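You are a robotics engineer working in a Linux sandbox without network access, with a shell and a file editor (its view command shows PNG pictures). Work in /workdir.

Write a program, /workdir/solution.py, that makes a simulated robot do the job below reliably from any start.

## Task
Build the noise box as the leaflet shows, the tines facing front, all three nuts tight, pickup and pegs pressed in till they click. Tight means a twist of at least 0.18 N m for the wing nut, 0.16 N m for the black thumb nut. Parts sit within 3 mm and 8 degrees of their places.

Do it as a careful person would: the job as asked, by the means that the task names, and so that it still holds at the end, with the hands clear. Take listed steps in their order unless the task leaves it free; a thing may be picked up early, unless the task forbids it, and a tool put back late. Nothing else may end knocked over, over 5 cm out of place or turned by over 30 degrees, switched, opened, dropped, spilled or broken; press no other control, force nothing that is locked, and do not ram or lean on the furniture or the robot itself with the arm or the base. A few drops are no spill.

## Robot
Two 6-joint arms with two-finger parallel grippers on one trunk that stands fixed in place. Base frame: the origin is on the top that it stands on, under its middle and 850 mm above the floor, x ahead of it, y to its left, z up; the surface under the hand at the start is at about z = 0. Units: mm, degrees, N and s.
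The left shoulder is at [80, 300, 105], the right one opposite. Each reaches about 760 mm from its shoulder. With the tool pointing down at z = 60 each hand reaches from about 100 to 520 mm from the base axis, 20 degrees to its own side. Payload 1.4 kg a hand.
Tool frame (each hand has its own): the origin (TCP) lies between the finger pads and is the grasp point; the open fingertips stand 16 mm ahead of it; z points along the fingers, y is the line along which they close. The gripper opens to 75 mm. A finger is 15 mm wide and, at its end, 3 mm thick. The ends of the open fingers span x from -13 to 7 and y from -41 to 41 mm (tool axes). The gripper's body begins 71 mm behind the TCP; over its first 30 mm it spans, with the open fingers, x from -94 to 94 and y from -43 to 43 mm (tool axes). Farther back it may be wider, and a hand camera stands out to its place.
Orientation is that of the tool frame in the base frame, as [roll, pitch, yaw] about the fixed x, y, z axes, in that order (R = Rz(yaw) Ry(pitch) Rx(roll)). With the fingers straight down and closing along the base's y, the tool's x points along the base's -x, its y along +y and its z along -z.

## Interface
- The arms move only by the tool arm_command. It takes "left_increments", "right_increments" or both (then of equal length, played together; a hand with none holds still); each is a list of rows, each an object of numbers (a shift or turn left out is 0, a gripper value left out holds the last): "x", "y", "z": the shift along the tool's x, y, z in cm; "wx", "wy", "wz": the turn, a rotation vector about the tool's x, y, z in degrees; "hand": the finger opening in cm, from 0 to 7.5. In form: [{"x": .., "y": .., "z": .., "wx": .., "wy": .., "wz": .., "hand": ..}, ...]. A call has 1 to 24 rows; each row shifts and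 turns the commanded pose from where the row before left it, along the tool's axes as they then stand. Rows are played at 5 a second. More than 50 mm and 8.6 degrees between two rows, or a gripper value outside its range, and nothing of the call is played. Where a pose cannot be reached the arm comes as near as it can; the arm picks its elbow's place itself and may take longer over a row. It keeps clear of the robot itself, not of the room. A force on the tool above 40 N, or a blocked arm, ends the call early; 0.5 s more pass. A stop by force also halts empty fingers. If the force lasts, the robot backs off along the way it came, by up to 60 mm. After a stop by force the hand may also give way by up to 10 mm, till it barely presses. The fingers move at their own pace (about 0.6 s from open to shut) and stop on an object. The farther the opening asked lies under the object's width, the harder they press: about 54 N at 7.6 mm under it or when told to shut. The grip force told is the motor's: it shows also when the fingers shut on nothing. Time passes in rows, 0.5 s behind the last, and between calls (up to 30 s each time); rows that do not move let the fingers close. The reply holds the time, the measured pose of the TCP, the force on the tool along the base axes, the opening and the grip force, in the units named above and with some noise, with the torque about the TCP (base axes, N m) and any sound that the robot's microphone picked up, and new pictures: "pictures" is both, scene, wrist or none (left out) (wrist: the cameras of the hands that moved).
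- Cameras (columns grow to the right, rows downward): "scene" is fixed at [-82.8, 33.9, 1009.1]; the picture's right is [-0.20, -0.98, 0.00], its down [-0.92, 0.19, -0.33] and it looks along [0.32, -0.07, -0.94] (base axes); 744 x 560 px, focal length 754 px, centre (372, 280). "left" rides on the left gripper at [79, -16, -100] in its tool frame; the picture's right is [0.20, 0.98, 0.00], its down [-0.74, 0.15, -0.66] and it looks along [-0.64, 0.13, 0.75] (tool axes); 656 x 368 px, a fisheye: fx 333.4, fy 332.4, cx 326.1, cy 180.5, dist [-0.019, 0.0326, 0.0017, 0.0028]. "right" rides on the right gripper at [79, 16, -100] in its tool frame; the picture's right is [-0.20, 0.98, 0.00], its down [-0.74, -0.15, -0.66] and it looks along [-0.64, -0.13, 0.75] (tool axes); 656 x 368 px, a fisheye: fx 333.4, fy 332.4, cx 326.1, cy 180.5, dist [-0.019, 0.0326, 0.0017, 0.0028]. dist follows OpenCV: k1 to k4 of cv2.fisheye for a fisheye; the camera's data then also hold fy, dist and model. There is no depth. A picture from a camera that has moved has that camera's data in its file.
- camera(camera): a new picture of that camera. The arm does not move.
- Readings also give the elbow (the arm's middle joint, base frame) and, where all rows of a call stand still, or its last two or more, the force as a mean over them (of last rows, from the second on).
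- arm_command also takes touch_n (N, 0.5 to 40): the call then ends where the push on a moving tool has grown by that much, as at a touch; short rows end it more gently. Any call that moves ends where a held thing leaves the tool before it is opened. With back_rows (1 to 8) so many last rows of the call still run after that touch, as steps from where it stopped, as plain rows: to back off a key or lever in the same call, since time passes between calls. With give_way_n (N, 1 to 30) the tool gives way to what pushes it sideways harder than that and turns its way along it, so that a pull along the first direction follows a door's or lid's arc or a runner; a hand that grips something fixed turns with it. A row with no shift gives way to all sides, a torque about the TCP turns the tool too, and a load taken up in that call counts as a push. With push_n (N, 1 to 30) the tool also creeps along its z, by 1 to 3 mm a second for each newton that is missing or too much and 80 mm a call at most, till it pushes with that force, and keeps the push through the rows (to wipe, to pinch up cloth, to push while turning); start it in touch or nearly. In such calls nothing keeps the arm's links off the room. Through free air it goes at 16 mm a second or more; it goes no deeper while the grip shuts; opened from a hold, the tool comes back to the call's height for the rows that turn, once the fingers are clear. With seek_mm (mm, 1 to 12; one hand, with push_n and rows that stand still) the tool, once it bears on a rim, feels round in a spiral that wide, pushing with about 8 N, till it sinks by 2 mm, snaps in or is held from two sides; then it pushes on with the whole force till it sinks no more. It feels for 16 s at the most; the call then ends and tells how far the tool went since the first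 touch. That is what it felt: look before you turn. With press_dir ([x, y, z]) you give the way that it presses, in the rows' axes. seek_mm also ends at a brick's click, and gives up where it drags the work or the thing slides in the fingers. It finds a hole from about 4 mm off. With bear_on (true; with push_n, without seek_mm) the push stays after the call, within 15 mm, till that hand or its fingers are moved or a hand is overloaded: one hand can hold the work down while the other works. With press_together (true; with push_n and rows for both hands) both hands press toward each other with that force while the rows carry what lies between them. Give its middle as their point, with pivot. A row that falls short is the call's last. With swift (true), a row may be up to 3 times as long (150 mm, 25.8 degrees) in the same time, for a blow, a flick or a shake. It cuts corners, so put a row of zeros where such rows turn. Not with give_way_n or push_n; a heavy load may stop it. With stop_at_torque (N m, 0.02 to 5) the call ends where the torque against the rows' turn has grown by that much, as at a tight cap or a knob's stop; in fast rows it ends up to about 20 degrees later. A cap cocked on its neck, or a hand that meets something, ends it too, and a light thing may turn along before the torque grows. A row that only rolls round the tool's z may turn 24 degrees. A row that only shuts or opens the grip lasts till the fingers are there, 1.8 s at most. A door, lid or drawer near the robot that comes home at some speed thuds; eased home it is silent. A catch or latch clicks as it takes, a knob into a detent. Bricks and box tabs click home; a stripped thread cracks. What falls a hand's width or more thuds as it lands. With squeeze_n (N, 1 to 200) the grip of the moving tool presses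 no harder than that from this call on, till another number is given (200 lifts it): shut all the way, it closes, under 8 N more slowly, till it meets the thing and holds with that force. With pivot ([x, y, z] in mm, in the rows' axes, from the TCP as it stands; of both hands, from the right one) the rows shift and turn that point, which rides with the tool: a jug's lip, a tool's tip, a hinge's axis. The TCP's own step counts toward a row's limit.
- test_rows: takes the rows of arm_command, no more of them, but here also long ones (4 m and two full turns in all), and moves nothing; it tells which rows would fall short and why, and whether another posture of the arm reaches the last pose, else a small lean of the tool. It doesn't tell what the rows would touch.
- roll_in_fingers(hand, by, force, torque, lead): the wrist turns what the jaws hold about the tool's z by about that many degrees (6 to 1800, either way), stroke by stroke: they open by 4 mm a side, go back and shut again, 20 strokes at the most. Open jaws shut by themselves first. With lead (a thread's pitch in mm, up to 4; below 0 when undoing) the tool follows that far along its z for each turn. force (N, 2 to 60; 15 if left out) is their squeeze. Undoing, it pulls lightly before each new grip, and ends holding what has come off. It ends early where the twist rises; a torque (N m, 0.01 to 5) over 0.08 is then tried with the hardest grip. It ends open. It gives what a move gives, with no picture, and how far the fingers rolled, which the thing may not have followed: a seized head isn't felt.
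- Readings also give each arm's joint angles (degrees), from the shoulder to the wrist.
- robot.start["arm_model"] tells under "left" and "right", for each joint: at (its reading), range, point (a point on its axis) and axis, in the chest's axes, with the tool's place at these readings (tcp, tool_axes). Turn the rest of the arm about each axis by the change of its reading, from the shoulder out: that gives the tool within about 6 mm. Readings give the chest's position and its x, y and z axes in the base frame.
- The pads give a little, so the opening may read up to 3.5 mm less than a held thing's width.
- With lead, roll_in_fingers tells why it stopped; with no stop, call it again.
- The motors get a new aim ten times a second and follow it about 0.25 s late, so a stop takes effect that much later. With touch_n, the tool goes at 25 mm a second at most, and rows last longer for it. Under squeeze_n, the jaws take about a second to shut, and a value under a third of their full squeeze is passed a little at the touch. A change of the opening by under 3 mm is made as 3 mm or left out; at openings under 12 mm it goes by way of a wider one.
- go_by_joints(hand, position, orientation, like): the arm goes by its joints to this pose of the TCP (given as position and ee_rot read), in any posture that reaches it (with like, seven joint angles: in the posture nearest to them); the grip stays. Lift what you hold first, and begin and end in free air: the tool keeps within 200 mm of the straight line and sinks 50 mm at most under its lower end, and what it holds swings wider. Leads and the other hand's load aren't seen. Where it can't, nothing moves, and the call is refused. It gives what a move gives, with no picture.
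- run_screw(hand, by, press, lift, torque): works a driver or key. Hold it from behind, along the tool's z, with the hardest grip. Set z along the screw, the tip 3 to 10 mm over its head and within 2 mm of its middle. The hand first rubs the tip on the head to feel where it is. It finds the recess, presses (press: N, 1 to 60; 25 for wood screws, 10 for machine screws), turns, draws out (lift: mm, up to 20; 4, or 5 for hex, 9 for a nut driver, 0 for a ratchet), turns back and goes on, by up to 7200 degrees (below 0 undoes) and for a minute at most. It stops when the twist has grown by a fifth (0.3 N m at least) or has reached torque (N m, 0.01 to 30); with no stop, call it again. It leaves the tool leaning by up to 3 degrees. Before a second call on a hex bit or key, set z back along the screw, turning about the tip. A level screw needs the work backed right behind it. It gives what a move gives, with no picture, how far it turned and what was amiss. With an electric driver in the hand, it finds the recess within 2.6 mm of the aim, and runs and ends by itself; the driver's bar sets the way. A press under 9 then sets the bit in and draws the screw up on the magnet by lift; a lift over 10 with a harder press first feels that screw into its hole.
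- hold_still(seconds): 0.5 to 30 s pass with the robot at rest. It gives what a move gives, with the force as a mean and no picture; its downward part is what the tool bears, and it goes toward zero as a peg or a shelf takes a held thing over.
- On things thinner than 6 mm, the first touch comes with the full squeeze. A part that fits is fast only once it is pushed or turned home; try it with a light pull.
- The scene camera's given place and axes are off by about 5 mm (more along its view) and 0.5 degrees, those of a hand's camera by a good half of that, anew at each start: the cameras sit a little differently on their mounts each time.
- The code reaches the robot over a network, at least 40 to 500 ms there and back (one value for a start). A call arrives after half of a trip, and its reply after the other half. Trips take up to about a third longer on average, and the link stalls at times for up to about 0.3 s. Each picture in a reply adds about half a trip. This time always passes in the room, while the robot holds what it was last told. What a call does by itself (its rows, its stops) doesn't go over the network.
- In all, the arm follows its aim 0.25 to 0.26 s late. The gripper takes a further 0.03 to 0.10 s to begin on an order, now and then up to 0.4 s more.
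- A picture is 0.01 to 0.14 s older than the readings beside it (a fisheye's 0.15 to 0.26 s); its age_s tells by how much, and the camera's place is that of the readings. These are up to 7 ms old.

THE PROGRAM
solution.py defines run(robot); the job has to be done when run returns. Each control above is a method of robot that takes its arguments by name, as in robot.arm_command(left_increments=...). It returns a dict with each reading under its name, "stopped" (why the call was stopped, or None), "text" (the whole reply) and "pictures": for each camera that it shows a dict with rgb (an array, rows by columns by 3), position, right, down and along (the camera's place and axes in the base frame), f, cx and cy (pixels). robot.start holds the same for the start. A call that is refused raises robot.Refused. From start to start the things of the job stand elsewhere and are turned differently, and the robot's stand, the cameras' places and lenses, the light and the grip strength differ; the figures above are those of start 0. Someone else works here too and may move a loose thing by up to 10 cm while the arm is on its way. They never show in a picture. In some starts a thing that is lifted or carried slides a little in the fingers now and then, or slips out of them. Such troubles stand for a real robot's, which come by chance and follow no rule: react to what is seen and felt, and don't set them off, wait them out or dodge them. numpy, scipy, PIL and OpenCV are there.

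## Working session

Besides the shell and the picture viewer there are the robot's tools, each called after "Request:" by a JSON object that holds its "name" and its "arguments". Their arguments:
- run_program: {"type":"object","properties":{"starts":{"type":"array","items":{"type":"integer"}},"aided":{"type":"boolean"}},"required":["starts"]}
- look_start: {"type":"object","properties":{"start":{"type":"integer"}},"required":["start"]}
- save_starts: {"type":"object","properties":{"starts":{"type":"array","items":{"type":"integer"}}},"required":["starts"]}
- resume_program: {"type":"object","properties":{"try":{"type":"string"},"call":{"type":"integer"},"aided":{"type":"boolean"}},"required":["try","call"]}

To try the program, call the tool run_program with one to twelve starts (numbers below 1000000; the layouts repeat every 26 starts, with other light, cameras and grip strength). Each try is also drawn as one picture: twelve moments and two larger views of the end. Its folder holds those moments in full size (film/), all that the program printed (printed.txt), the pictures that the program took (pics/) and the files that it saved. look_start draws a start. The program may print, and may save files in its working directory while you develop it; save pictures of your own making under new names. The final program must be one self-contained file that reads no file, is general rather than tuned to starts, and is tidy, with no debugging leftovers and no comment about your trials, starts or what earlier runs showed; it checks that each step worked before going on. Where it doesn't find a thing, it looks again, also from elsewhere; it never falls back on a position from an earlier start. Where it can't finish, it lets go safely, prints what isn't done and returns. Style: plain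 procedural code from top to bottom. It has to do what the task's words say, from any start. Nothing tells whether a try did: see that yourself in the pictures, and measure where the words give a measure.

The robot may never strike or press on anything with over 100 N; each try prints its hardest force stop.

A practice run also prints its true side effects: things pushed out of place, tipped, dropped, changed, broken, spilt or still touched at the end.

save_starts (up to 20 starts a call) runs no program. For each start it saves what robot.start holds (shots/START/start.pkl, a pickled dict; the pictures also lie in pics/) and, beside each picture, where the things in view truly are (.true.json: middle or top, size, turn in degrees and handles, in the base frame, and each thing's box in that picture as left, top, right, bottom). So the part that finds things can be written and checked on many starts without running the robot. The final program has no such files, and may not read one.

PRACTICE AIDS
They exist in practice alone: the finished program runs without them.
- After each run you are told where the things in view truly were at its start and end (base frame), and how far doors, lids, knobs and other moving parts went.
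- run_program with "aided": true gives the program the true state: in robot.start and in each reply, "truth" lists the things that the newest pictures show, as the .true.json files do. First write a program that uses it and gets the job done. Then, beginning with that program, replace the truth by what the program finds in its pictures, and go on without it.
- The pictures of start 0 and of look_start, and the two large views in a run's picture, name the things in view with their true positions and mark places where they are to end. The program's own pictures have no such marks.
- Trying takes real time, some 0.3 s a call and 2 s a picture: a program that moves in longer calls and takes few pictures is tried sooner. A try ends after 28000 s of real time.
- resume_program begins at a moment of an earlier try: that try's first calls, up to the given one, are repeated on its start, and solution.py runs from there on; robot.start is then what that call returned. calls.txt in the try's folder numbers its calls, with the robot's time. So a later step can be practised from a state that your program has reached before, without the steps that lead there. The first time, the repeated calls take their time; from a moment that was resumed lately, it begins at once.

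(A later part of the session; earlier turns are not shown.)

```bash
cd /workdir; wc -l src/*.py; cat src/a_geometry.py src/b_shapes.py src/c_parts.py
```

```text
   176 src/a_geometry.py
    50 src/b_shapes.py
   160 src/c_parts.py
   163 src/d_vision.py
   118 src/e_belief.py
   155 src/f_motion.py
   445 src/g_planning.py
   224 src/h_finding.py
   141 src/i_seeing.py
   554 src/j_steps.py
    95 src/k_run.py
  2281 total
"""Builds the noise box with two soft arms, guided by the cameras on the hands.

Lengths are in mm and angles in degrees. A pose is a 4 x 4 matrix. "Read" poses are those that the motors report;
all other poses are true ones, from a model of the arms that is corrected with every picture.
"""
import copy
import functools
import itertools
import re

import cv2
import numpy as np
from scipy.linalg import block_diag, eigvalsh
from scipy.spatial import ConvexHull
from scipy.spatial.distance import cdist
from scipy.spatial.transform import Rotation

# ---------------------------------------------------------------- poses

def rx(a):
    c, s = np.cos(np.radians(a)), np.sin(np.radians(a))
    return np.array([[1, 0, 0], [0, c, -s], [0, s, c]])


def ry(a):
    c, s = np.cos(np.radians(a)), np.sin(np.radians(a))
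    return np.array([[c, 0, s], [0, 1, 0], [-s, 0, c]])


def rz(a):
    c, s = np.cos(np.radians(a)), np.sin(np.radians(a))
    return np.array([[c, -s, 0], [s, c, 0], [0, 0, 1]])


def pose(R=np.eye(3), p=(0, 0, 0)):
    T = np.eye(4)
    T[:3, :3], T[:3, 3] = R, p
    return T


def shift(x, y, z):
    return pose(p=(x, y, z))


def inverse(T):
    return pose(T[:3, :3].T, -T[:3, :3].T @ T[:3, 3])


def place(T, points):
    return np.asarray(points) @ T[:3, :3].T + T[:3, 3]


def twist(v):
    """The pose of a shift v[:3] and a rotation vector v[3:]."""
    return pose(cv2.Rodrigues(np.radians(v[3:6]))[0], v[:3])


def untwist(T):
    return np.r_[T[:3, 3], Rotation.from_matrix(T[:3, :3]).as_rotvec(degrees=True)]


def gap(A, B):
    """The shift and turn from pose A to pose B, along the base axes."""
    return untwist(pose(B[:3, :3] @ A[:3, :3].T, B[:3, 3] - A[:3, 3]))


def doubt_about(T, spread):
    """The covariance of a pose that is off by this spread (shifts and turns) in the frame T, which rides with it."""
    A = np.array([untwist(T @ twist(0.01 * axis) @ inverse(T)) / 0.01 for axis in np.eye(6)]).T
    return A @ np.diag(np.square(spread)) @ A.T


def yaw_of(T):
    return np.degrees(np.arctan2(T[1, 0], T[0, 0]))


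def wrap(angle, period=360):
    return (angle + period / 2) % period - period / 2


def length(v):
    return np.linalg.norm(v, axis=-1)


# ---------------------------------------------------------------- arm kinematics

SIDE = {'left': 1.0, 'right': -1.0}
JOINT_LOW = np.array([-148.0, -88, 2, -88, 2, -118])
JOINT_HIGH = np.array([173.0, 118, 175, 88, 178, 118])
JOINT_AXIS = (2, 1, 1, 1, 0, 2)
LINK_MASSES = ((1, 1.3, (0, 0, 132)), (2, 1.0, (122, 0, 50)), (3, 0.45, (10, 0, -50)), (4, 0.4, (0, 0, -15)),
               (5, 0.7, (-10, 0, -90)))


def link_poses(hand, q):
    """The poses of the six links and of the tool."""
    s = SIDE[hand]
    steps = (pose(rz(-s * q[0]), (60, 300 * s, 0)), pose(ry(q[1]), (20, 0, 105)), pose(ry(q[2] - 90), (0, 0, 264)),
             pose(ry(q[3] - 90), (245, 0, 60)), pose(rx(s * (q[4] - 90)), (0, 0, -74)), pose(rz(s * q[5])),
             pose(ry(180), (-44, 0, -166.2)))
    return np.array(list(itertools.accumulate(steps, np.matmul)))


def joint_axes(hand, links):
    s = SIDE[hand]
    return links[range(6), :3, JOINT_AXIS] * np.array([-s, 1, 1, 1, s, s])[:, None]


def jacobian(hand, links, point):
    """How a point that rides on the tool shifts, and the tool turns, for a degree of each joint."""
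    axes = joint_axes(hand, links)
    return np.hstack([np.radians(np.cross(axes, point - links[:6, :3, 3])), axes]).T


def gravity_torques(hand, q):
    links = link_poses(hand, q)
    axes, torques = joint_axes(hand, links), np.zeros(6)
    for link, mass, centre in LINK_MASSES:
        arm = place(links[link], centre) - links[:link + 1, :3, 3]
        torques[:link + 1] += (axes[:link + 1, 1] * arm[:, 0] - axes[:link + 1, 0] * arm[:, 1]) * mass * 0.00981
    return torques


def solve_joints(hand, T):
    """The joint angles at which the tool is read at T, elbow up; None beyond the arm's length."""
    s = SIDE[hand]
    wrist = T @ inverse(pose(ry(180), (-44, 0, -166.2)))
    x, y, z = wrist[:3, 3] - (60, 300 * s, 105)
    azimuth = np.degrees(np.arctan2(y, x))
    pitch, lean, roll = Rotation.from_matrix(rz(-azimuth) @ wrist[:3, :3]).as_euler('YXZ', degrees=True)
    out, up = np.hypot(x, y) - 20 + 74 * np.sin(np.radians(pitch)), z + 74 * np.cos(np.radians(pitch))
    span, forearm = np.hypot(out, up), np.hypot(245, 60)
    if not 60 < span < 264 + forearm - 4:
        return None
    shoulder = np.arctan2(out, up) - np.arccos((264 ** 2 + span ** 2 - forearm ** 2) / (2 * 264 * span))
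    slope = np.degrees(np.arctan2(60, 245) - np.arctan2(up - 264 * np.cos(shoulder), out - 264 * np.sin(shoulder)))
    shoulder = np.degrees(shoulder)
    return np.array([-s * azimuth, shoulder, slope - shoulder + 90, pitch - slope + 90, 90 + s * lean, s * roll])


# ---------------------------------------------------------------- cameras

def project(picture, points):
    """The pixels of points in the camera's frame."""
    x, y, z = np.moveaxis(points, -1, 0)
    if 'dist' in picture:
        r = np.hypot(x, y) + 1e-6
        angle, k = np.arctan2(r, z), picture['dist']
        a2 = np.minimum(angle * angle, 2.5)
        scale = angle * (1 + a2 * (k[0] + a2 * (k[1] + a2 * (k[2] + a2 * k[3])))) / r
    else:
        scale = 1 / np.maximum(z, 1e-3)
    return np.stack([picture['cx'] + picture['f'] * scale * x,
                     picture['cy'] + picture.get('fy', picture['f']) * scale * y], -1)


def rays(picture, pixels):
    """The directions of pixels in the camera's frame."""
    x = (pixels[..., 0] - picture['cx']) / picture['f']
    y = (pixels[..., 1] - picture['cy']) / picture.get('fy', picture['f'])
    r = np.hypot(x, y) + 1e-9
    angle = np.arctan(r)
    if 'dist' in picture:
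        k = picture['dist']
        for _ in range(8):
            a2 = angle * angle
            angle = r / (1 + a2 * (k[0] + a2 * (k[1] + a2 * (k[2] + a2 * k[3]))))
    return np.stack([np.sin(angle) * x / r, np.sin(angle) * y / r, np.cos(angle)], -1)


def sample(image, pixels):
    """The image's values at an array of pixels (two axes of them); zero outside."""
    pixels = pixels.astype(np.float32)
    return cv2.remap(image, pixels[..., 0], pixels[..., 1], cv2.INTER_LINEAR)


# ---------------------------------------------------------------- shapes

def block(x0, x1, y0, y1, z0, z1):
    return np.array(list(itertools.product((x0, x1), (y0, y1), (z0, z1))), float)


def ring(x, y, z, radius, count=24):
    a = np.arange(count) * 2 * np.pi / count
    return np.stack([x + radius * np.cos(a), y + radius * np.sin(a), np.full(count, float(z))], 1)


def turned(profile, x=0, y=0, count=24):
    """The corners of a turned body, from the (radius, height) pairs of its profile."""
    return np.vstack([ring(x, y, z, radius, count) for radius, z in profile])


def circle(x, y, z, radius):
    return ring(x, y, z, radius, 48)[np.arange(49) % 48]


def make_shape(solids, lines=(), under=(), bare=(), borders=(), step=0.5):
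    """A thing made of convex solids, with points along all its edges.

    Lines are drawn on faces that look up, and under on those that look down. Bare solids are of steel, which has
    no colour of its own, and borders are lines above which the colour ends."""
    planes, edges = [], []
    for index, corners in enumerate([*solids, *bare]):
        hull = ConvexHull(corners)
        faces = hull.equations
        planes.append(faces[np.unique(faces.round(4), axis=0, return_index=True)[1]])
        for i, k in itertools.product(range(len(faces)), range(3)):
            j = hull.neighbors[i, k]
            bend = faces[i, :3] @ faces[j, :3]
            if j > i and bend < 0.9999:
                edges.append(np.r_[corners[np.delete(hull.simplices[i], k)].ravel(), faces[i, :3], faces[j, :3],
                                   bend < 0.6, index < len(solids)])
    for group, up in ((lines, 1), (under, -1)):
        edges += [np.r_[a, b, 0, 0, up, 0, 0, up, 1, 0] for line in group for a, b in zip(line, line[1:])]
    for line in borders:
        edges += [np.r_[a, b, 0, 0, 1, 0, 0, -0.5, 1, 1] for a, b in zip(line, line[1:])]
    edges = np.array(edges)
    span = edges[:, 3:6] - edges[:, :3]
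    counts = np.ceil(length(span) / step).astype(int)
    which = np.repeat(np.arange(len(edges)), counts)
    fraction = np.concatenate([(np.arange(n) + 0.5) / n for n in counts])
    return {'solids': [*solids, *bare], 'planes': planes, 'points': edges[which, :3] + fraction[:, None] * span[which],
            'steps': (span / counts[:, None])[which], 'face_a': edges[which, 6:9], 'face_b': edges[which, 9:12],
            'crease': edges[which, 12] > 0, 'painted': edges[which, 13] > 0, 'rank': np.arange(len(which)) * 0.618034 % 1}


# ---------------------------------------------------------------- the kit and the room

# The box's frame lies on its top, with x to the right and y to the back. A part's frame lies under its middle.
BOX_TOP, STAND_TOP, STUD_TIP, POST_TIP = 43.0, 18.0, 27.5, 67.0
STUDS, POST, RECESS = ((-98, -12), (-38, -12)), (86, -28), (14, -30)
SOCKETS = {'red peg': -108, 'yellow peg': -74, 'green peg': -40, 'blue peg': -6, 'short spring': 52, 'long spring': 100}
SOCKET_ROW = 54
PEG_LENGTHS = {'red peg': 58, 'yellow peg': 74, 'green peg': 90, 'blue peg': 106, 'short spring': 60, 'long spring': 88}
STAND_HOLES = {'red peg': (-22, -44), 'green peg': (22, -44), 'blue peg': (-22, 0), 'short spring': (22, 0),
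               'long spring': (-22, 44), 'yellow peg': (22, 44)}
TIPS = shift(1, 0, 16)
WING = ((7, 0.5), (15.6, 8.3), (15.9, 14), (13.1, 16.6), (9.3, 15.5), (5.7, 8.5))


def box_shape():
    bolts = [turned([(2.9, 0), (2.9, tip - 2.8), (1.7, tip)], *spot, 16)
             for spot, tip in zip((*STUDS, POST), (STUD_TIP, STUD_TIP, POST_TIP))]
    marks = [circle(x, SOCKET_ROW, 0, radius) for x in SOCKETS.values() for radius in ((5.6, 2.8), (6.6, 3.85))[x > 0]]
    return make_shape([block(-130, 130, -80, 80, -15, 0), block(-129.7, 129.7, -79.7, 79.7, -40, -15), *bolts],
                      [circle(*RECESS, 0, 17.17), *marks], step=1.0)


def round_shape(profile, hole, marks=(), count=32):
    rings = [(hole, profile[-1][1]), *marks]
    return make_shape([turned(profile, count=count)], [circle(0, 0, z, radius) for radius, z in rings],
                      [circle(0, 0, 0, hole)] * (profile[0][0] < 12))


def sleeve_shape(top):
    return round_shape([(6.6, 0), (7.1, 0.6), (7.1, top - 0.6), (6.6, top)], 3.1, [(6.6, top)])


def bar_shape(width, height, extras=()):
    return make_shape([block(-43.8, 43.8, -width / 2, width / 2, 0, height), *extras],
                      *([circle(x, 0, z, 3.35) for x in (-30, 30)] for z in (height, 0)))


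def wing_nut_shape():
    wings = [np.array([(side * x, y, z) for x, z in WING for y in (-1.5, 1.5)]) for side in (1, -1)]
    return make_shape([turned([(6.9, 0), (6.6, 8.7)]), *wings], [circle(0, 0, 8.7, 3.1)], [circle(0, 0, 0, 3.1)])


def peg_shape(name):
    top = PEG_LENGTHS[name]
    if 'spring' in name:
        return make_shape([turned([(8.5, 12), (8.5, 19), (7.6, 22.5)]), turned([(3.5, 0), (3.5, 12)])],
                          bare=[turned([(7.85, 21), (7.85, top)])], borders=[circle(0, 0, 22, 8)])
    return make_shape([turned([(5.9, top - 15.7), (7.5, top - 14), (7.5, top - 2), (5.3, top + 0.2)]),
                       turned([(6.5, 12), (6.5, 22.7), (3.3, 25)]), turned([(2.5, 0), (2.5, 12)], count=12)],
                      bare=[turned([(1.5, 25), (1.5, top - 15.7)], count=12)])


def finger_edges(opening):
    edge = np.array([(7.1, 22.9, -47.85), (7.35, 7.4, -11.4), (6.9, 2.8, 16), (6.9, 0, 16), (-4.9, 0, 15.9),
                     (-23.7, 0.4, -5.85), (-46.3, 2.1, -30.85)])
    return make_shape([], under=[(edge + (0, opening / 2, 0)) * (1, side, 1) for side in (1, -1)])


@functools.lru_cache(maxsize=20)
def gripper_shape(opening):
    knuckle = [(7.4, 0, -11), (7.4, 7.4, -11), (-28, 0, -11), (-28, 6, -11)]
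    tip = [(7, 0, 16), (-5, 0, 16), (7, 3, 16), (-5, 3, 16)]
    root = [(7.4, 0, -71), (7.4, 26, -55), (7.4, 26, -71), (-85, 0, -71), (-85, 20, -71)]
    fingers = [(np.array(knuckle + end) + (0, opening / 2, 0)) * (1, side, 1) for end in (tip, root) for side in (1, -1)]
    return make_shape([*fingers, block(-94, -5, -60, 60, -101, -68)], step=50)


SHAPES = {
    'box': box_shape(),
    'stand': make_shape([block(-44, 44, -66, 66, 0, STAND_TOP)], step=1.0),
    'leaflet': make_shape([np.array([(x, y, z) for x in (-210, 210) for y, z in ((0, 0), (148.5, 257), (297, 0))])], step=2.0),
    'bridge': bar_shape(19.6, 9.5),
    'comb': bar_shape(17.7, 8.8, [block(14 * k - 39.1, 14 * k - 30.9, 5 * k - 57.1, -8.8, 7.7, 8) for k in range(6)]),
    'left wing nut': wing_nut_shape(),
    'right wing nut': wing_nut_shape(),
    'pickup': round_shape([(16.8, 0), (17, 18.7), (15, 20.8)], 15),
    'black sleeve': sleeve_shape(30),
    'large bell': round_shape([(28, 0), (28, 8.2), (26.9, 13), (23.7, 18.5), (17.1, 22.5), (7, 24.1)], 3.3, count=48),
    'white sleeve': sleeve_shape(22),
    'small bell': round_shape([(22, 0), (22, 8.9), (19.7, 12), (15.6, 16), (12.4, 18.5), (6.8, 20)], 3.3, [(22, 8.9)], 48),
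    'thumb nut': round_shape([(11.7, 0), (11.7, 9.9)], 3.1),
    **{name: peg_shape(name) for name in PEG_LENGTHS},
}

# The colours of each thing; the first one is that of its first solid.
PAINTS = {
    'box': ('wood', 'walnut'), 'stand': ('wood', 'walnut'), 'leaflet': ('white', 'wood'), 'bridge': ('walnut',),
    'comb': ('red', 'white'), 'left wing nut': ('brass',), 'right wing nut': ('brass',), 'pickup': ('orange',),
    'black sleeve': ('black',), 'large bell': ('brass',), 'white sleeve': ('white',), 'small bell': ('brass',),
    'thumb nut': ('black',), 'short spring': ('brass', 'orange'), 'long spring': ('brass', 'orange'),
    **{colour + ' peg': (colour, 'brass') for colour in ('red', 'yellow', 'green', 'blue')},
}

# After what turn about its upright axis a thing looks the same again; those not named are round.
PERIODS = {'box': 360, 'stand': 180, 'leaflet': 360, 'bridge': 180, 'comb': 360, 'left wing nut': 180, 'right wing nut': 180}

# By what turns from upright a part may come to rest when it falls. A peg may also lean on something.
FALLS = {
    'bridge': [rx(90)], 'comb': [ry(180)], 'pickup': [ry(180), ry(90)], 'black sleeve': [ry(90)], 'large bell': [ry(180)],
    'white sleeve': [ry(90)], 'small bell': [ry(180)], 'thumb nut': [ry(90)],
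    **{side + ' wing nut': [ry(180), rx(90) @ rz(19.5), rx(90) @ rz(-19.5)] for side in ('left', 'right')},
    **{name: [ry(90 + slope) for slope in (0, 12, -12, 24, -24, -40)] for name in SOCKETS},
}

# Where a fallen part can be taken (x and z in its own frame), and how wide it is there.
WAISTS = {
    'bridge': [(x, 4.75, 9.5) for x in (0, -18, 18)], 'comb': [(x, 2, 17.7) for x in (-34, 34)],
    'left wing nut': [(0, 11, 31.6)], 'right wing nut': [(0, 11, 31.6)], 'pickup': [(0, 8, 33.8)],
    'black sleeve': [(0, 15, 14)], 'large bell': [(0, 4, 56)], 'white sleeve': [(0, 11, 14)], 'small bell': [(0, 4, 44)],
    'thumb nut': [(0, 5, 23.6)],
    **{name: [(0, top - 9, 15), (0, 17, 13)] for name, top in PEG_LENGTHS.items() if 'peg' in name},
    **{name: [(0, z, 16) for z in range(top - 10, 15, -16)] for name, top in PEG_LENGTHS.items() if 'spring' in name},
}

# Along which of its own axes the fingers close on a fallen part that is not round.
ACROSS = {'bridge': 2, 'comb': 1, 'left wing nut': 0, 'right wing nut': 0}

# The parts whose two ends are alike.
REVERSIBLE = ('bridge', 'black sleeve', 'white sleeve', 'thumb nut')

# Where each part ends in the box's frame, in the leaflet's order.
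SEATS = {
    'bridge': (-68, -12, 0), 'comb': (-68, -12, 10), 'left wing nut': (*STUDS[0], 19), 'right wing nut': (*STUDS[1], 19),
    'pickup': (*RECESS, -10), 'black sleeve': (*POST, 0), 'large bell': (*POST, 9), 'white sleeve': (*POST, 33),
    'small bell': (*POST, 38), 'thumb nut': (*POST, 58), **{name: (x, SOCKET_ROW, -12) for name, x in SOCKETS.items()},
}

PRESSED = ('pickup', *SOCKETS)

# Where the fingertips hold each part, in its own frame, and how wide it is there.
GRIPS = {
    'bridge': ((0, 0, 3), 20), 'comb': ((-7, -19, 2.5), 56), 'left wing nut': ((0, 0, 2), 13.4),
    'right wing nut': ((0, 0, 2), 13.4), 'pickup': ((0, 0, 13.5), 33.6), 'black sleeve': ((0, 0, 14), 14),
    'large bell': ((0, 0, 3), 56), 'white sleeve': ((0, 0, 8), 14), 'small bell': ((0, 0, 3), 44),
    'thumb nut': ((0, 0, 3), 23.6), 'short spring': ((0, 0, 33), 16), 'long spring': ((0, 0, 42), 16),
    **{name: ((0, 0, top - 17), 15) for name, top in PEG_LENGTHS.items() if 'peg' in name},
}

# How far up inside a bell its hole begins.
CROWNS = {'large bell': 21, 'small bell': 17}

ROOM = make_shape([block(-300, 900, -500, 800, -50, 0), block(-300, 900, -520, -437, 0, 900), block(690, 800, -500, 800, 0, 900),
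                   block(430, 800, 350, 700, 0, 300), turned([(55, 0), (55, 60)]), turned([(35, 0), (35, 900)])], step=100)

things = {}
lost = {}
mounted = {}
racked = set(STAND_HOLES)
clicked = set()
fallen = set()


def layout():
    """The pose of every thing that is known and is not in a hand."""
    if 'box' not in belief['rest']:
        return dict(things)
    box = landmark('box')
    return {'box': box, **things, **{name: box @ T for name, T in mounted.items()}}
```

```bash
cd /workdir; cat src/d_vision.py src/e_belief.py
```

```text
# ---------------------------------------------------------------- fitting shapes to pictures

# A tint is log(red / green), log(blue / green) and log brightness. Colours are ranges of tints less that of the table.
GREY = np.array([-0.08, 0.02, 4.67])
COLOURS = {
    'brass': ((0.1, -3, -2), (0.4, -0.5, 2)), 'orange': ((0.42, -3, -2), (0.8, -0.4, 2)),
    'red': ((0.55, -0.36, -2), (3, 0.2, 2)), 'yellow': ((0.05, -3, -0.6), (0.4, -0.9, 2)),
    'green': ((-3, -1, -2), (-0.25, 0.1, 2)), 'blue': ((-3, 0.25, -2), (-0.1, 3, 2)),
    'walnut': ((0.15, -0.38, -3), (0.45, -0.05, -0.3)), 'wood': ((0.08, -0.6, -0.7), (0.38, -0.17, 2)),
    'black': ((-0.13, -0.15, -5), (0.13, 0.15, -0.55)), 'white': ((-0.1, -0.17, 0.22), (0.12, 0.1, 5)),
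}


def prepare(picture):
    """Adds a smoothed image, its tints and a field of edge directions (by the doubled angle) to a picture."""
    image = cv2.GaussianBlur(np.asarray(picture['rgb'], np.float32), (0, 0), 0.6)
    gx, gy = cv2.Sobel(image, -1, 1, 0, scale=0.125), cv2.Sobel(image, -1, 0, 1, scale=0.125)
    xx, yy, xy = (gx * gx).sum(-1), (gy * gy).sum(-1), (gx * gy).sum(-1)
    power = np.sqrt(xx + yy + 1e-3)
    field = np.dstack([xx - yy, 2 * xy]) / (power * (power + 5))[..., None]
    tints = cv2.transform(np.log(image + 8), np.array([[1, -1, 0], [0, -1, 1], [1 / 3, 1 / 3, 1 / 3]]))
    return dict(picture, image=image, field=field, tints=tints, paints={})


def paint(picture, colours):
    """How surely each pixel has one of these colours, from 0 to 1."""
    if colours not in picture['paints']:
        tints = picture['tints'] - picture['table']
        inside = [(np.minimum(tints - low, high - tints) / (0.08, 0.1, 0.25)).min(-1) for low, high in map(COLOURS.get, colours)]
        picture['paints'][colours] = np.clip(np.max(inside, 0) + 0.5, 0, 1).astype(np.float32)
    return picture['paints'][colours]


def in_frame(picture, pixels):
    return ((pixels > 3) & (pixels < np.array(np.shape(picture['rgb'])[1::-1]) - 4)).all(1)


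def hidden(solids, eye, points, grow):
    """Which points lie behind one of the solids (each given by its planes), as seen from the eye."""
    behind = np.zeros(len(points), bool)
    for planes in solids:
        start = planes[:, :3] @ eye + planes[:, 3] - grow
        change = (points - eye) @ planes[:, :3].T
        crossing = -start / np.where(np.abs(change) < 1e-9, 1e-9, change)
        enter = np.where(change < 0, crossing, 0).max(1)
        leave = np.where(change >= 0, crossing, 1).min(1)
        behind |= np.maximum(enter, 0) < np.minimum(leave, 1)
    return behind


def outline(picture, shape, X, blockers=(), spacing=3.0, facets=False):
    """The edge points of a shape at pose X (camera frame) that should show, with their normals in the picture.

    Blockers are (shape, pose) pairs that may stand in the way. The normals of the rim point outward.
    With facets, the points cover its rounded faces too."""
    eye = inverse(X)[:3, 3]
    sight = eye - shape['points']
    front_a, front_b = (shape['face_a'] * sight).sum(1) > 0, (shape['face_b'] * sight).sum(1) > 0
    seen = length(np.cross(shape['steps'], sight)) / length(sight) ** 2 * picture['f']
    k = np.flatnonzero(((front_a != front_b) | (front_a & (shape['crease'] | facets))) & (shape['rank'] < seen / spacing))
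    pixels = project(picture, place(X, shape['points'][k]))
    whole, k = k, k[in_frame(picture, pixels)]
    framed, k = len(k), k[~hidden(shape['planes'], eye, shape['points'][k], -0.08)]
    in_front = len(k)
    short = shape['points'] + 5 * sight / length(sight)[:, None]
    for other, Y in blockers:
        k = k[~hidden(other['planes'], inverse(Y)[:3, 3], place(inverse(Y) @ X, short[k]), 1.0)]
    points, steps = shape['points'][k], shape['steps'][k]
    outward = np.cross(steps, sight[k])
    outward *= np.where((outward * (shape['face_a'][k] + shape['face_b'][k])).sum(1) < 0, -1, 1)[:, None]
    pixels = project(picture, place(X, points))
    along = project(picture, place(X, points + 0.1 * steps)) - pixels
    normals = along[:, ::-1] * (1, -1) / (length(along)[:, None] + 1e-12)
    aside = project(picture, place(X, points + 0.1 * outward / length(outward)[:, None])) - pixels
    normals *= np.where((normals * aside).sum(1) < 0, -1, 1)[:, None]
    rim = front_a[k] != front_b[k]
    return {'points': points, 'pixels': pixels, 'normals': normals, 'rim': rim, 'painted': rim & shape['painted'][k],
            'shown': framed / max(len(whole), 1) * len(k) / max(in_front, 1)}


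def agreement(field, pixels, normals):
    """How well the picture's edges at these pixels run across these normals, from -1 to 1."""
    found = sample(field, pixels)
    x, y = normals[..., 0], normals[..., 1]
    return found[..., 0] * (x * x - y * y) + found[..., 1] * 2 * x * y


def contrast(mask, pixels, edge, width):
    """How much more of a mask lies just inside the rim of an outline at these pixels than just outside it."""
    rim, normals = pixels[:, edge['painted']], width * edge['normals'][edge['painted']]
    return (sample(mask, rim - normals) - sample(mask, rim + normals)).mean(1) if len(normals) else np.zeros(len(pixels))


def scan(picture, shape, starts, axes, span, blockers=(), mask=None):
    """Tries the shape on a grid of shifts along two axes, around each of some poses; gives the best pose."""
    scale = picture['f'] / length(starts[0][:3, 3])
    step = max(1.5 / scale, span / 9)
    field = cv2.GaussianBlur(picture['field'], (0, 0), 0.4 * step * scale)
    mask = None if mask is None else cv2.GaussianBlur(mask, (0, 0), 0.5 * step * scale)
    steps = np.arange(-int(span / step), int(span / step) + 1) * step
    grid = np.array(list(itertools.product(steps, steps))) @ axes
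    best, best_pose = -np.inf, starts[0]
    for X in starts:
        edge = outline(picture, shape, X, blockers)
        edge = {key: edge[key][::1 + len(edge['points']) // 200] for key in ('points', 'normals', 'painted')}
        if len(edge['points']) >= 8:
            pixels = project(picture, (place(X, edge['points']) + grid[:, None]).astype(np.float32))
            scores = agreement(field, pixels, edge['normals']).mean(1) - 0.01 * length(grid) / (span + step)
            if mask is not None:
                scores += 0.5 * contrast(mask, pixels, edge, max(2, step * scale))
            if scores.max() > best:
                best, best_pose = scores.max(), shift(*grid[scores.argmax()]) @ X
    return best_pose


def nearest_edges(picture, pixels, normals, reach):
    """For each point, how far along its normal the likeliest edge lies, and how clear that edge is."""
    offsets = np.arange(-reach - 1.5, reach + 1.6, 0.5)
    line = pixels[:, None] + offsets[:, None] * normals[:, None]
    aside = (normals[:, ::-1] * (1, -1))[:, None]
    profile = sum(sample(picture['image'], line + k * aside) for k in (-1, 0, 1)) / 3
    slope = length(profile[:, 4:] - profile[:, :-4])
    before, middle, after = slope[:, :-2], slope[:, 1:-1], slope[:, 2:]
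    clear = middle / (middle + 12) * (agreement(picture['field'], line[:, 3:-3], normals[:, None]) > 0.1)
    clear *= (middle >= before) & (middle > after)
    rows = np.arange(len(pixels))
    k = (clear * np.exp(-0.7 * (offsets[3:-3] / reach) ** 2)).argmax(1)
    a, b, c = before[rows, k], middle[rows, k], after[rows, k]
    return offsets[3:-3][k] + 0.25 * np.clip((a - c) / np.minimum(a - 2 * b + c, -1e-3), -2, 2), clear[rows, k]


def share_of(found, normals):
    """The share of an outline that was found. It counts for less if the edges across some direction are missing."""
    worst = eigvalsh(normals[found].T @ normals[found] + 3 * found.mean() * np.eye(2), normals.T @ normals + 3 * np.eye(2))[0]
    return min(found.mean(), worst + 0.2)


def fit(picture, shape, X, doubt, blockers=(), reaches=(6, 4, 2.5, 2)):
    """Moves a shape onto the picture's edges, as far as the covariance of its pose (in its own frame) allows.

    Gives the pose, what the picture alone tells about it (an information matrix), and the share of its edges found."""
    prior = np.linalg.inv(block_diag(doubt, 0.25 ** 2))
    v, start = np.zeros(7), X
    for reach in reaches:
        edge = outline(picture, shape, X, blockers)
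        points, pixels, normals = edge['points'], edge['pixels'], edge['normals']
        if len(points) < 12:
            return {'pose': X, 'information': np.zeros((6, 6)), 'share': 0.0, 'edge': dict(edge, found=np.zeros(len(points), bool))}
        offsets, clear = nearest_edges(picture, pixels, normals, reach)
        push = np.stack([((project(picture, place(X, points + 0.01 * e)) - pixels) * normals).sum(1) / 0.01
                         for e in np.eye(3)], 1)
        J = np.c_[push, np.radians(np.cross(points, push)), edge['rim']]
        offsets += J[:, :6] @ v[:6]
        for width in np.maximum(reach / np.array([1.5, 2.5, 4]), 0.6):
            weights = (clear > 0.3) * clear / (1 + ((offsets - J @ v) / width) ** 2) ** 2 / width ** 2
            information = J.T @ (J * weights[:, None])
            v = np.linalg.solve(information + prior, J.T @ (weights * offsets))
        X = start @ twist(v)
    found = (clear > 0.3) & (np.abs(offsets - J @ v) < 1)
    information = information[:6, :6] - np.outer(information[6, :6], information[6, :6]) / (information + prior)[6, 6]
    return {'pose': X, 'information': information, 'share': share_of(found, normals), 'edge': dict(edge, found=found)}


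# ---------------------------------------------------------------- where the hands truly are

# The belief is a Kalman filter. For each arm it holds the joints' offsets, their give under gravity, the camera's
# seat, the lean of the arm's base and a passing error of each joint; then the poses of the box and of one part.
ARM_MEAN = np.r_[np.zeros(6), 0.07, 0.07, 1.0, 1.0, np.zeros(14)]
PASSING = np.array([0.06, 0.05, 0.06, 0.08, 0.08, 0.08])
ARM_SPREAD = np.r_[np.full(6, 2.0), 0.1, 0.1, 1.0, 1.0, 2.5, 2.5, 5, 0.35, 0.35, 0.35, 0.5, 0.5, PASSING]
SLOT = {'left': np.arange(24), 'right': np.arange(24, 48), 'box': np.arange(48, 54), 'part': np.arange(54, 60)}
BACKLASH = np.array([0.14, 0, 0, 0.03, 0.04, 0.02])

belief = {}
arms = {}
session = {}


def true_tool(hand, q=None, mean=None):
    """The tool's true pose at the joint readings q (by default the present ones)."""
    x = (belief['mean'] if mean is None else mean)[SLOT[hand]]
    q = arms[hand]['q'] if q is None else q
    give = np.r_[0, x[6:10], 0] * gravity_torques(hand, q)
    base = shift(60, 300 * SIDE[hand], 0)
    lean = base @ pose(rx(x[16]) @ ry(x[17])) @ inverse(base)
    return lean @ link_poses(hand, q + x[:6] + give + x[18:24] + arms[hand]['slack'])[-1]


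def camera_seat(hand, mean=None):
    return arms[hand]['seat'] @ twist((belief['mean'] if mean is None else mean)[SLOT[hand]][10:16])


def true_camera(hand, mean=None):
    return true_tool(hand, None, mean) @ camera_seat(hand, mean)


def landmark(slot, mean=None):
    return twist((belief['mean'] if mean is None else mean)[SLOT[slot]]) @ belief['rest'][slot]


def set_landmark(slot, T, spread):
    """Starts a landmark afresh at pose T."""
    k = SLOT[slot]
    belief['mean'][k], belief['rest'][slot] = np.r_[T[:2, 3], np.zeros(4)], shift(-T[0, 3], -T[1, 3], 0) @ T
    belief['cov'][k, :], belief['cov'][:, k] = 0, 0
    belief['cov'][k, k] = np.square(spread)


def slopes(predict, mean, indices):
    """A predicted pose, and how it changes (in its own frame) with the belief."""
    X, H = predict(mean), np.zeros((6, len(mean)))
    for k in indices:
        H[:, k] = untwist(inverse(X) @ predict(mean + 0.01 * (np.arange(len(mean)) == k))) / 0.01
    return X, H


def learn(predict, indices, found):
    """Corrects the belief with a pose that was found in a picture."""
    prior, mean = np.linalg.inv(belief['cov']), belief['mean']
    for _ in range(3):
        X, H = slopes(predict, mean, indices)
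        pull = H.T @ found['information']
        cov = np.linalg.inv(prior + pull @ H)
        mean = mean + cov @ (pull @ untwist(inverse(X) @ found['pose']) + prior @ (belief['mean'] - mean))
    belief.update(mean=mean, cov=(cov + cov.T) / 2)


def joints_for(hand, T):
    """The joint readings at which the tool truly stands at T; None where the arm does not get there."""
    aim = T
    for _ in range(3):
        q = solve_joints(hand, aim)
        if q is None:
            return None
        aim = aim @ inverse(true_tool(hand, q)) @ T
    return q if (q > JOINT_LOW + 3).all() and (q < JOINT_HIGH - 3).all() else None


def read_joints(hand, reply):
    T = pose(Rotation.from_euler('xyz', reply[hand + '_ee_rot'], degrees=True).as_matrix(), reply[hand + '_position'])
    q = np.array(reply[hand + '_joint angles'], float)[[0, 1, 3, 4, 5, 6]]
    links = link_poses(hand, q)
    weights = np.repeat([0.3, 0.9], 3)
    J = jacobian(hand, links, links[6, :3, 3]) * weights[:, None]
    return q + np.linalg.solve(J.T @ J + np.eye(6), J.T @ (gap(links[6], T) * weights)), T


def note(reply):
    """Takes over the readings of a reply, and the click of a held part going home."""
    for hand, arm in arms.items():
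        q = read_joints(hand, reply)[0]
        moved = q - arm['q']
        arm.update(q=q, opening=reply[hand + '_opening'], slack=np.clip(arm['slack'] - moved, -BACKLASH, BACKLASH))
        keep, k = np.exp(-length(moved) / 20), SLOT[hand][18:]
        belief['mean'][k] *= keep
        belief['cov'][k, :] *= keep
        belief['cov'][:, k] *= keep
        belief['cov'][k, k] += (1 - keep ** 2) * PASSING ** 2
        name = arm['load'] and arm['load']['name']
        for sound in re.findall('heard:.*(snap|click|pop)', reply.get('text', '')) if name in PRESSED else ():
            (clicked.discard if sound == 'pop' else clicked.add)(name)
    session['reply'] = reply
    return reply


def given_pose(picture):
    U, _, V = np.linalg.svd(np.array([picture['right'], picture['down'], picture['along']], float).T)
    return pose(U @ V, picture['position'])


def begin(robot):
    session.update(robot=robot, tried=[], blind=False, scene=given_pose(robot.start['pictures']['scene']))
    belief.update(mean=np.r_[ARM_MEAN, ARM_MEAN, np.zeros(12)], rest={},
                  cov=np.diag(np.r_[ARM_SPREAD, ARM_SPREAD, np.ones(12)] ** 2))
    for hand in SIDE:
        q, T = read_joints(hand, robot.start)
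        arms[hand] = {'q': q, 'aim': q, 'slack': np.zeros(6), 'stick': np.zeros((2, 6)), 'load': None,
                      'seat': inverse(T) @ given_pose(robot.start['pictures'][hand])}
    note(robot.start)
```

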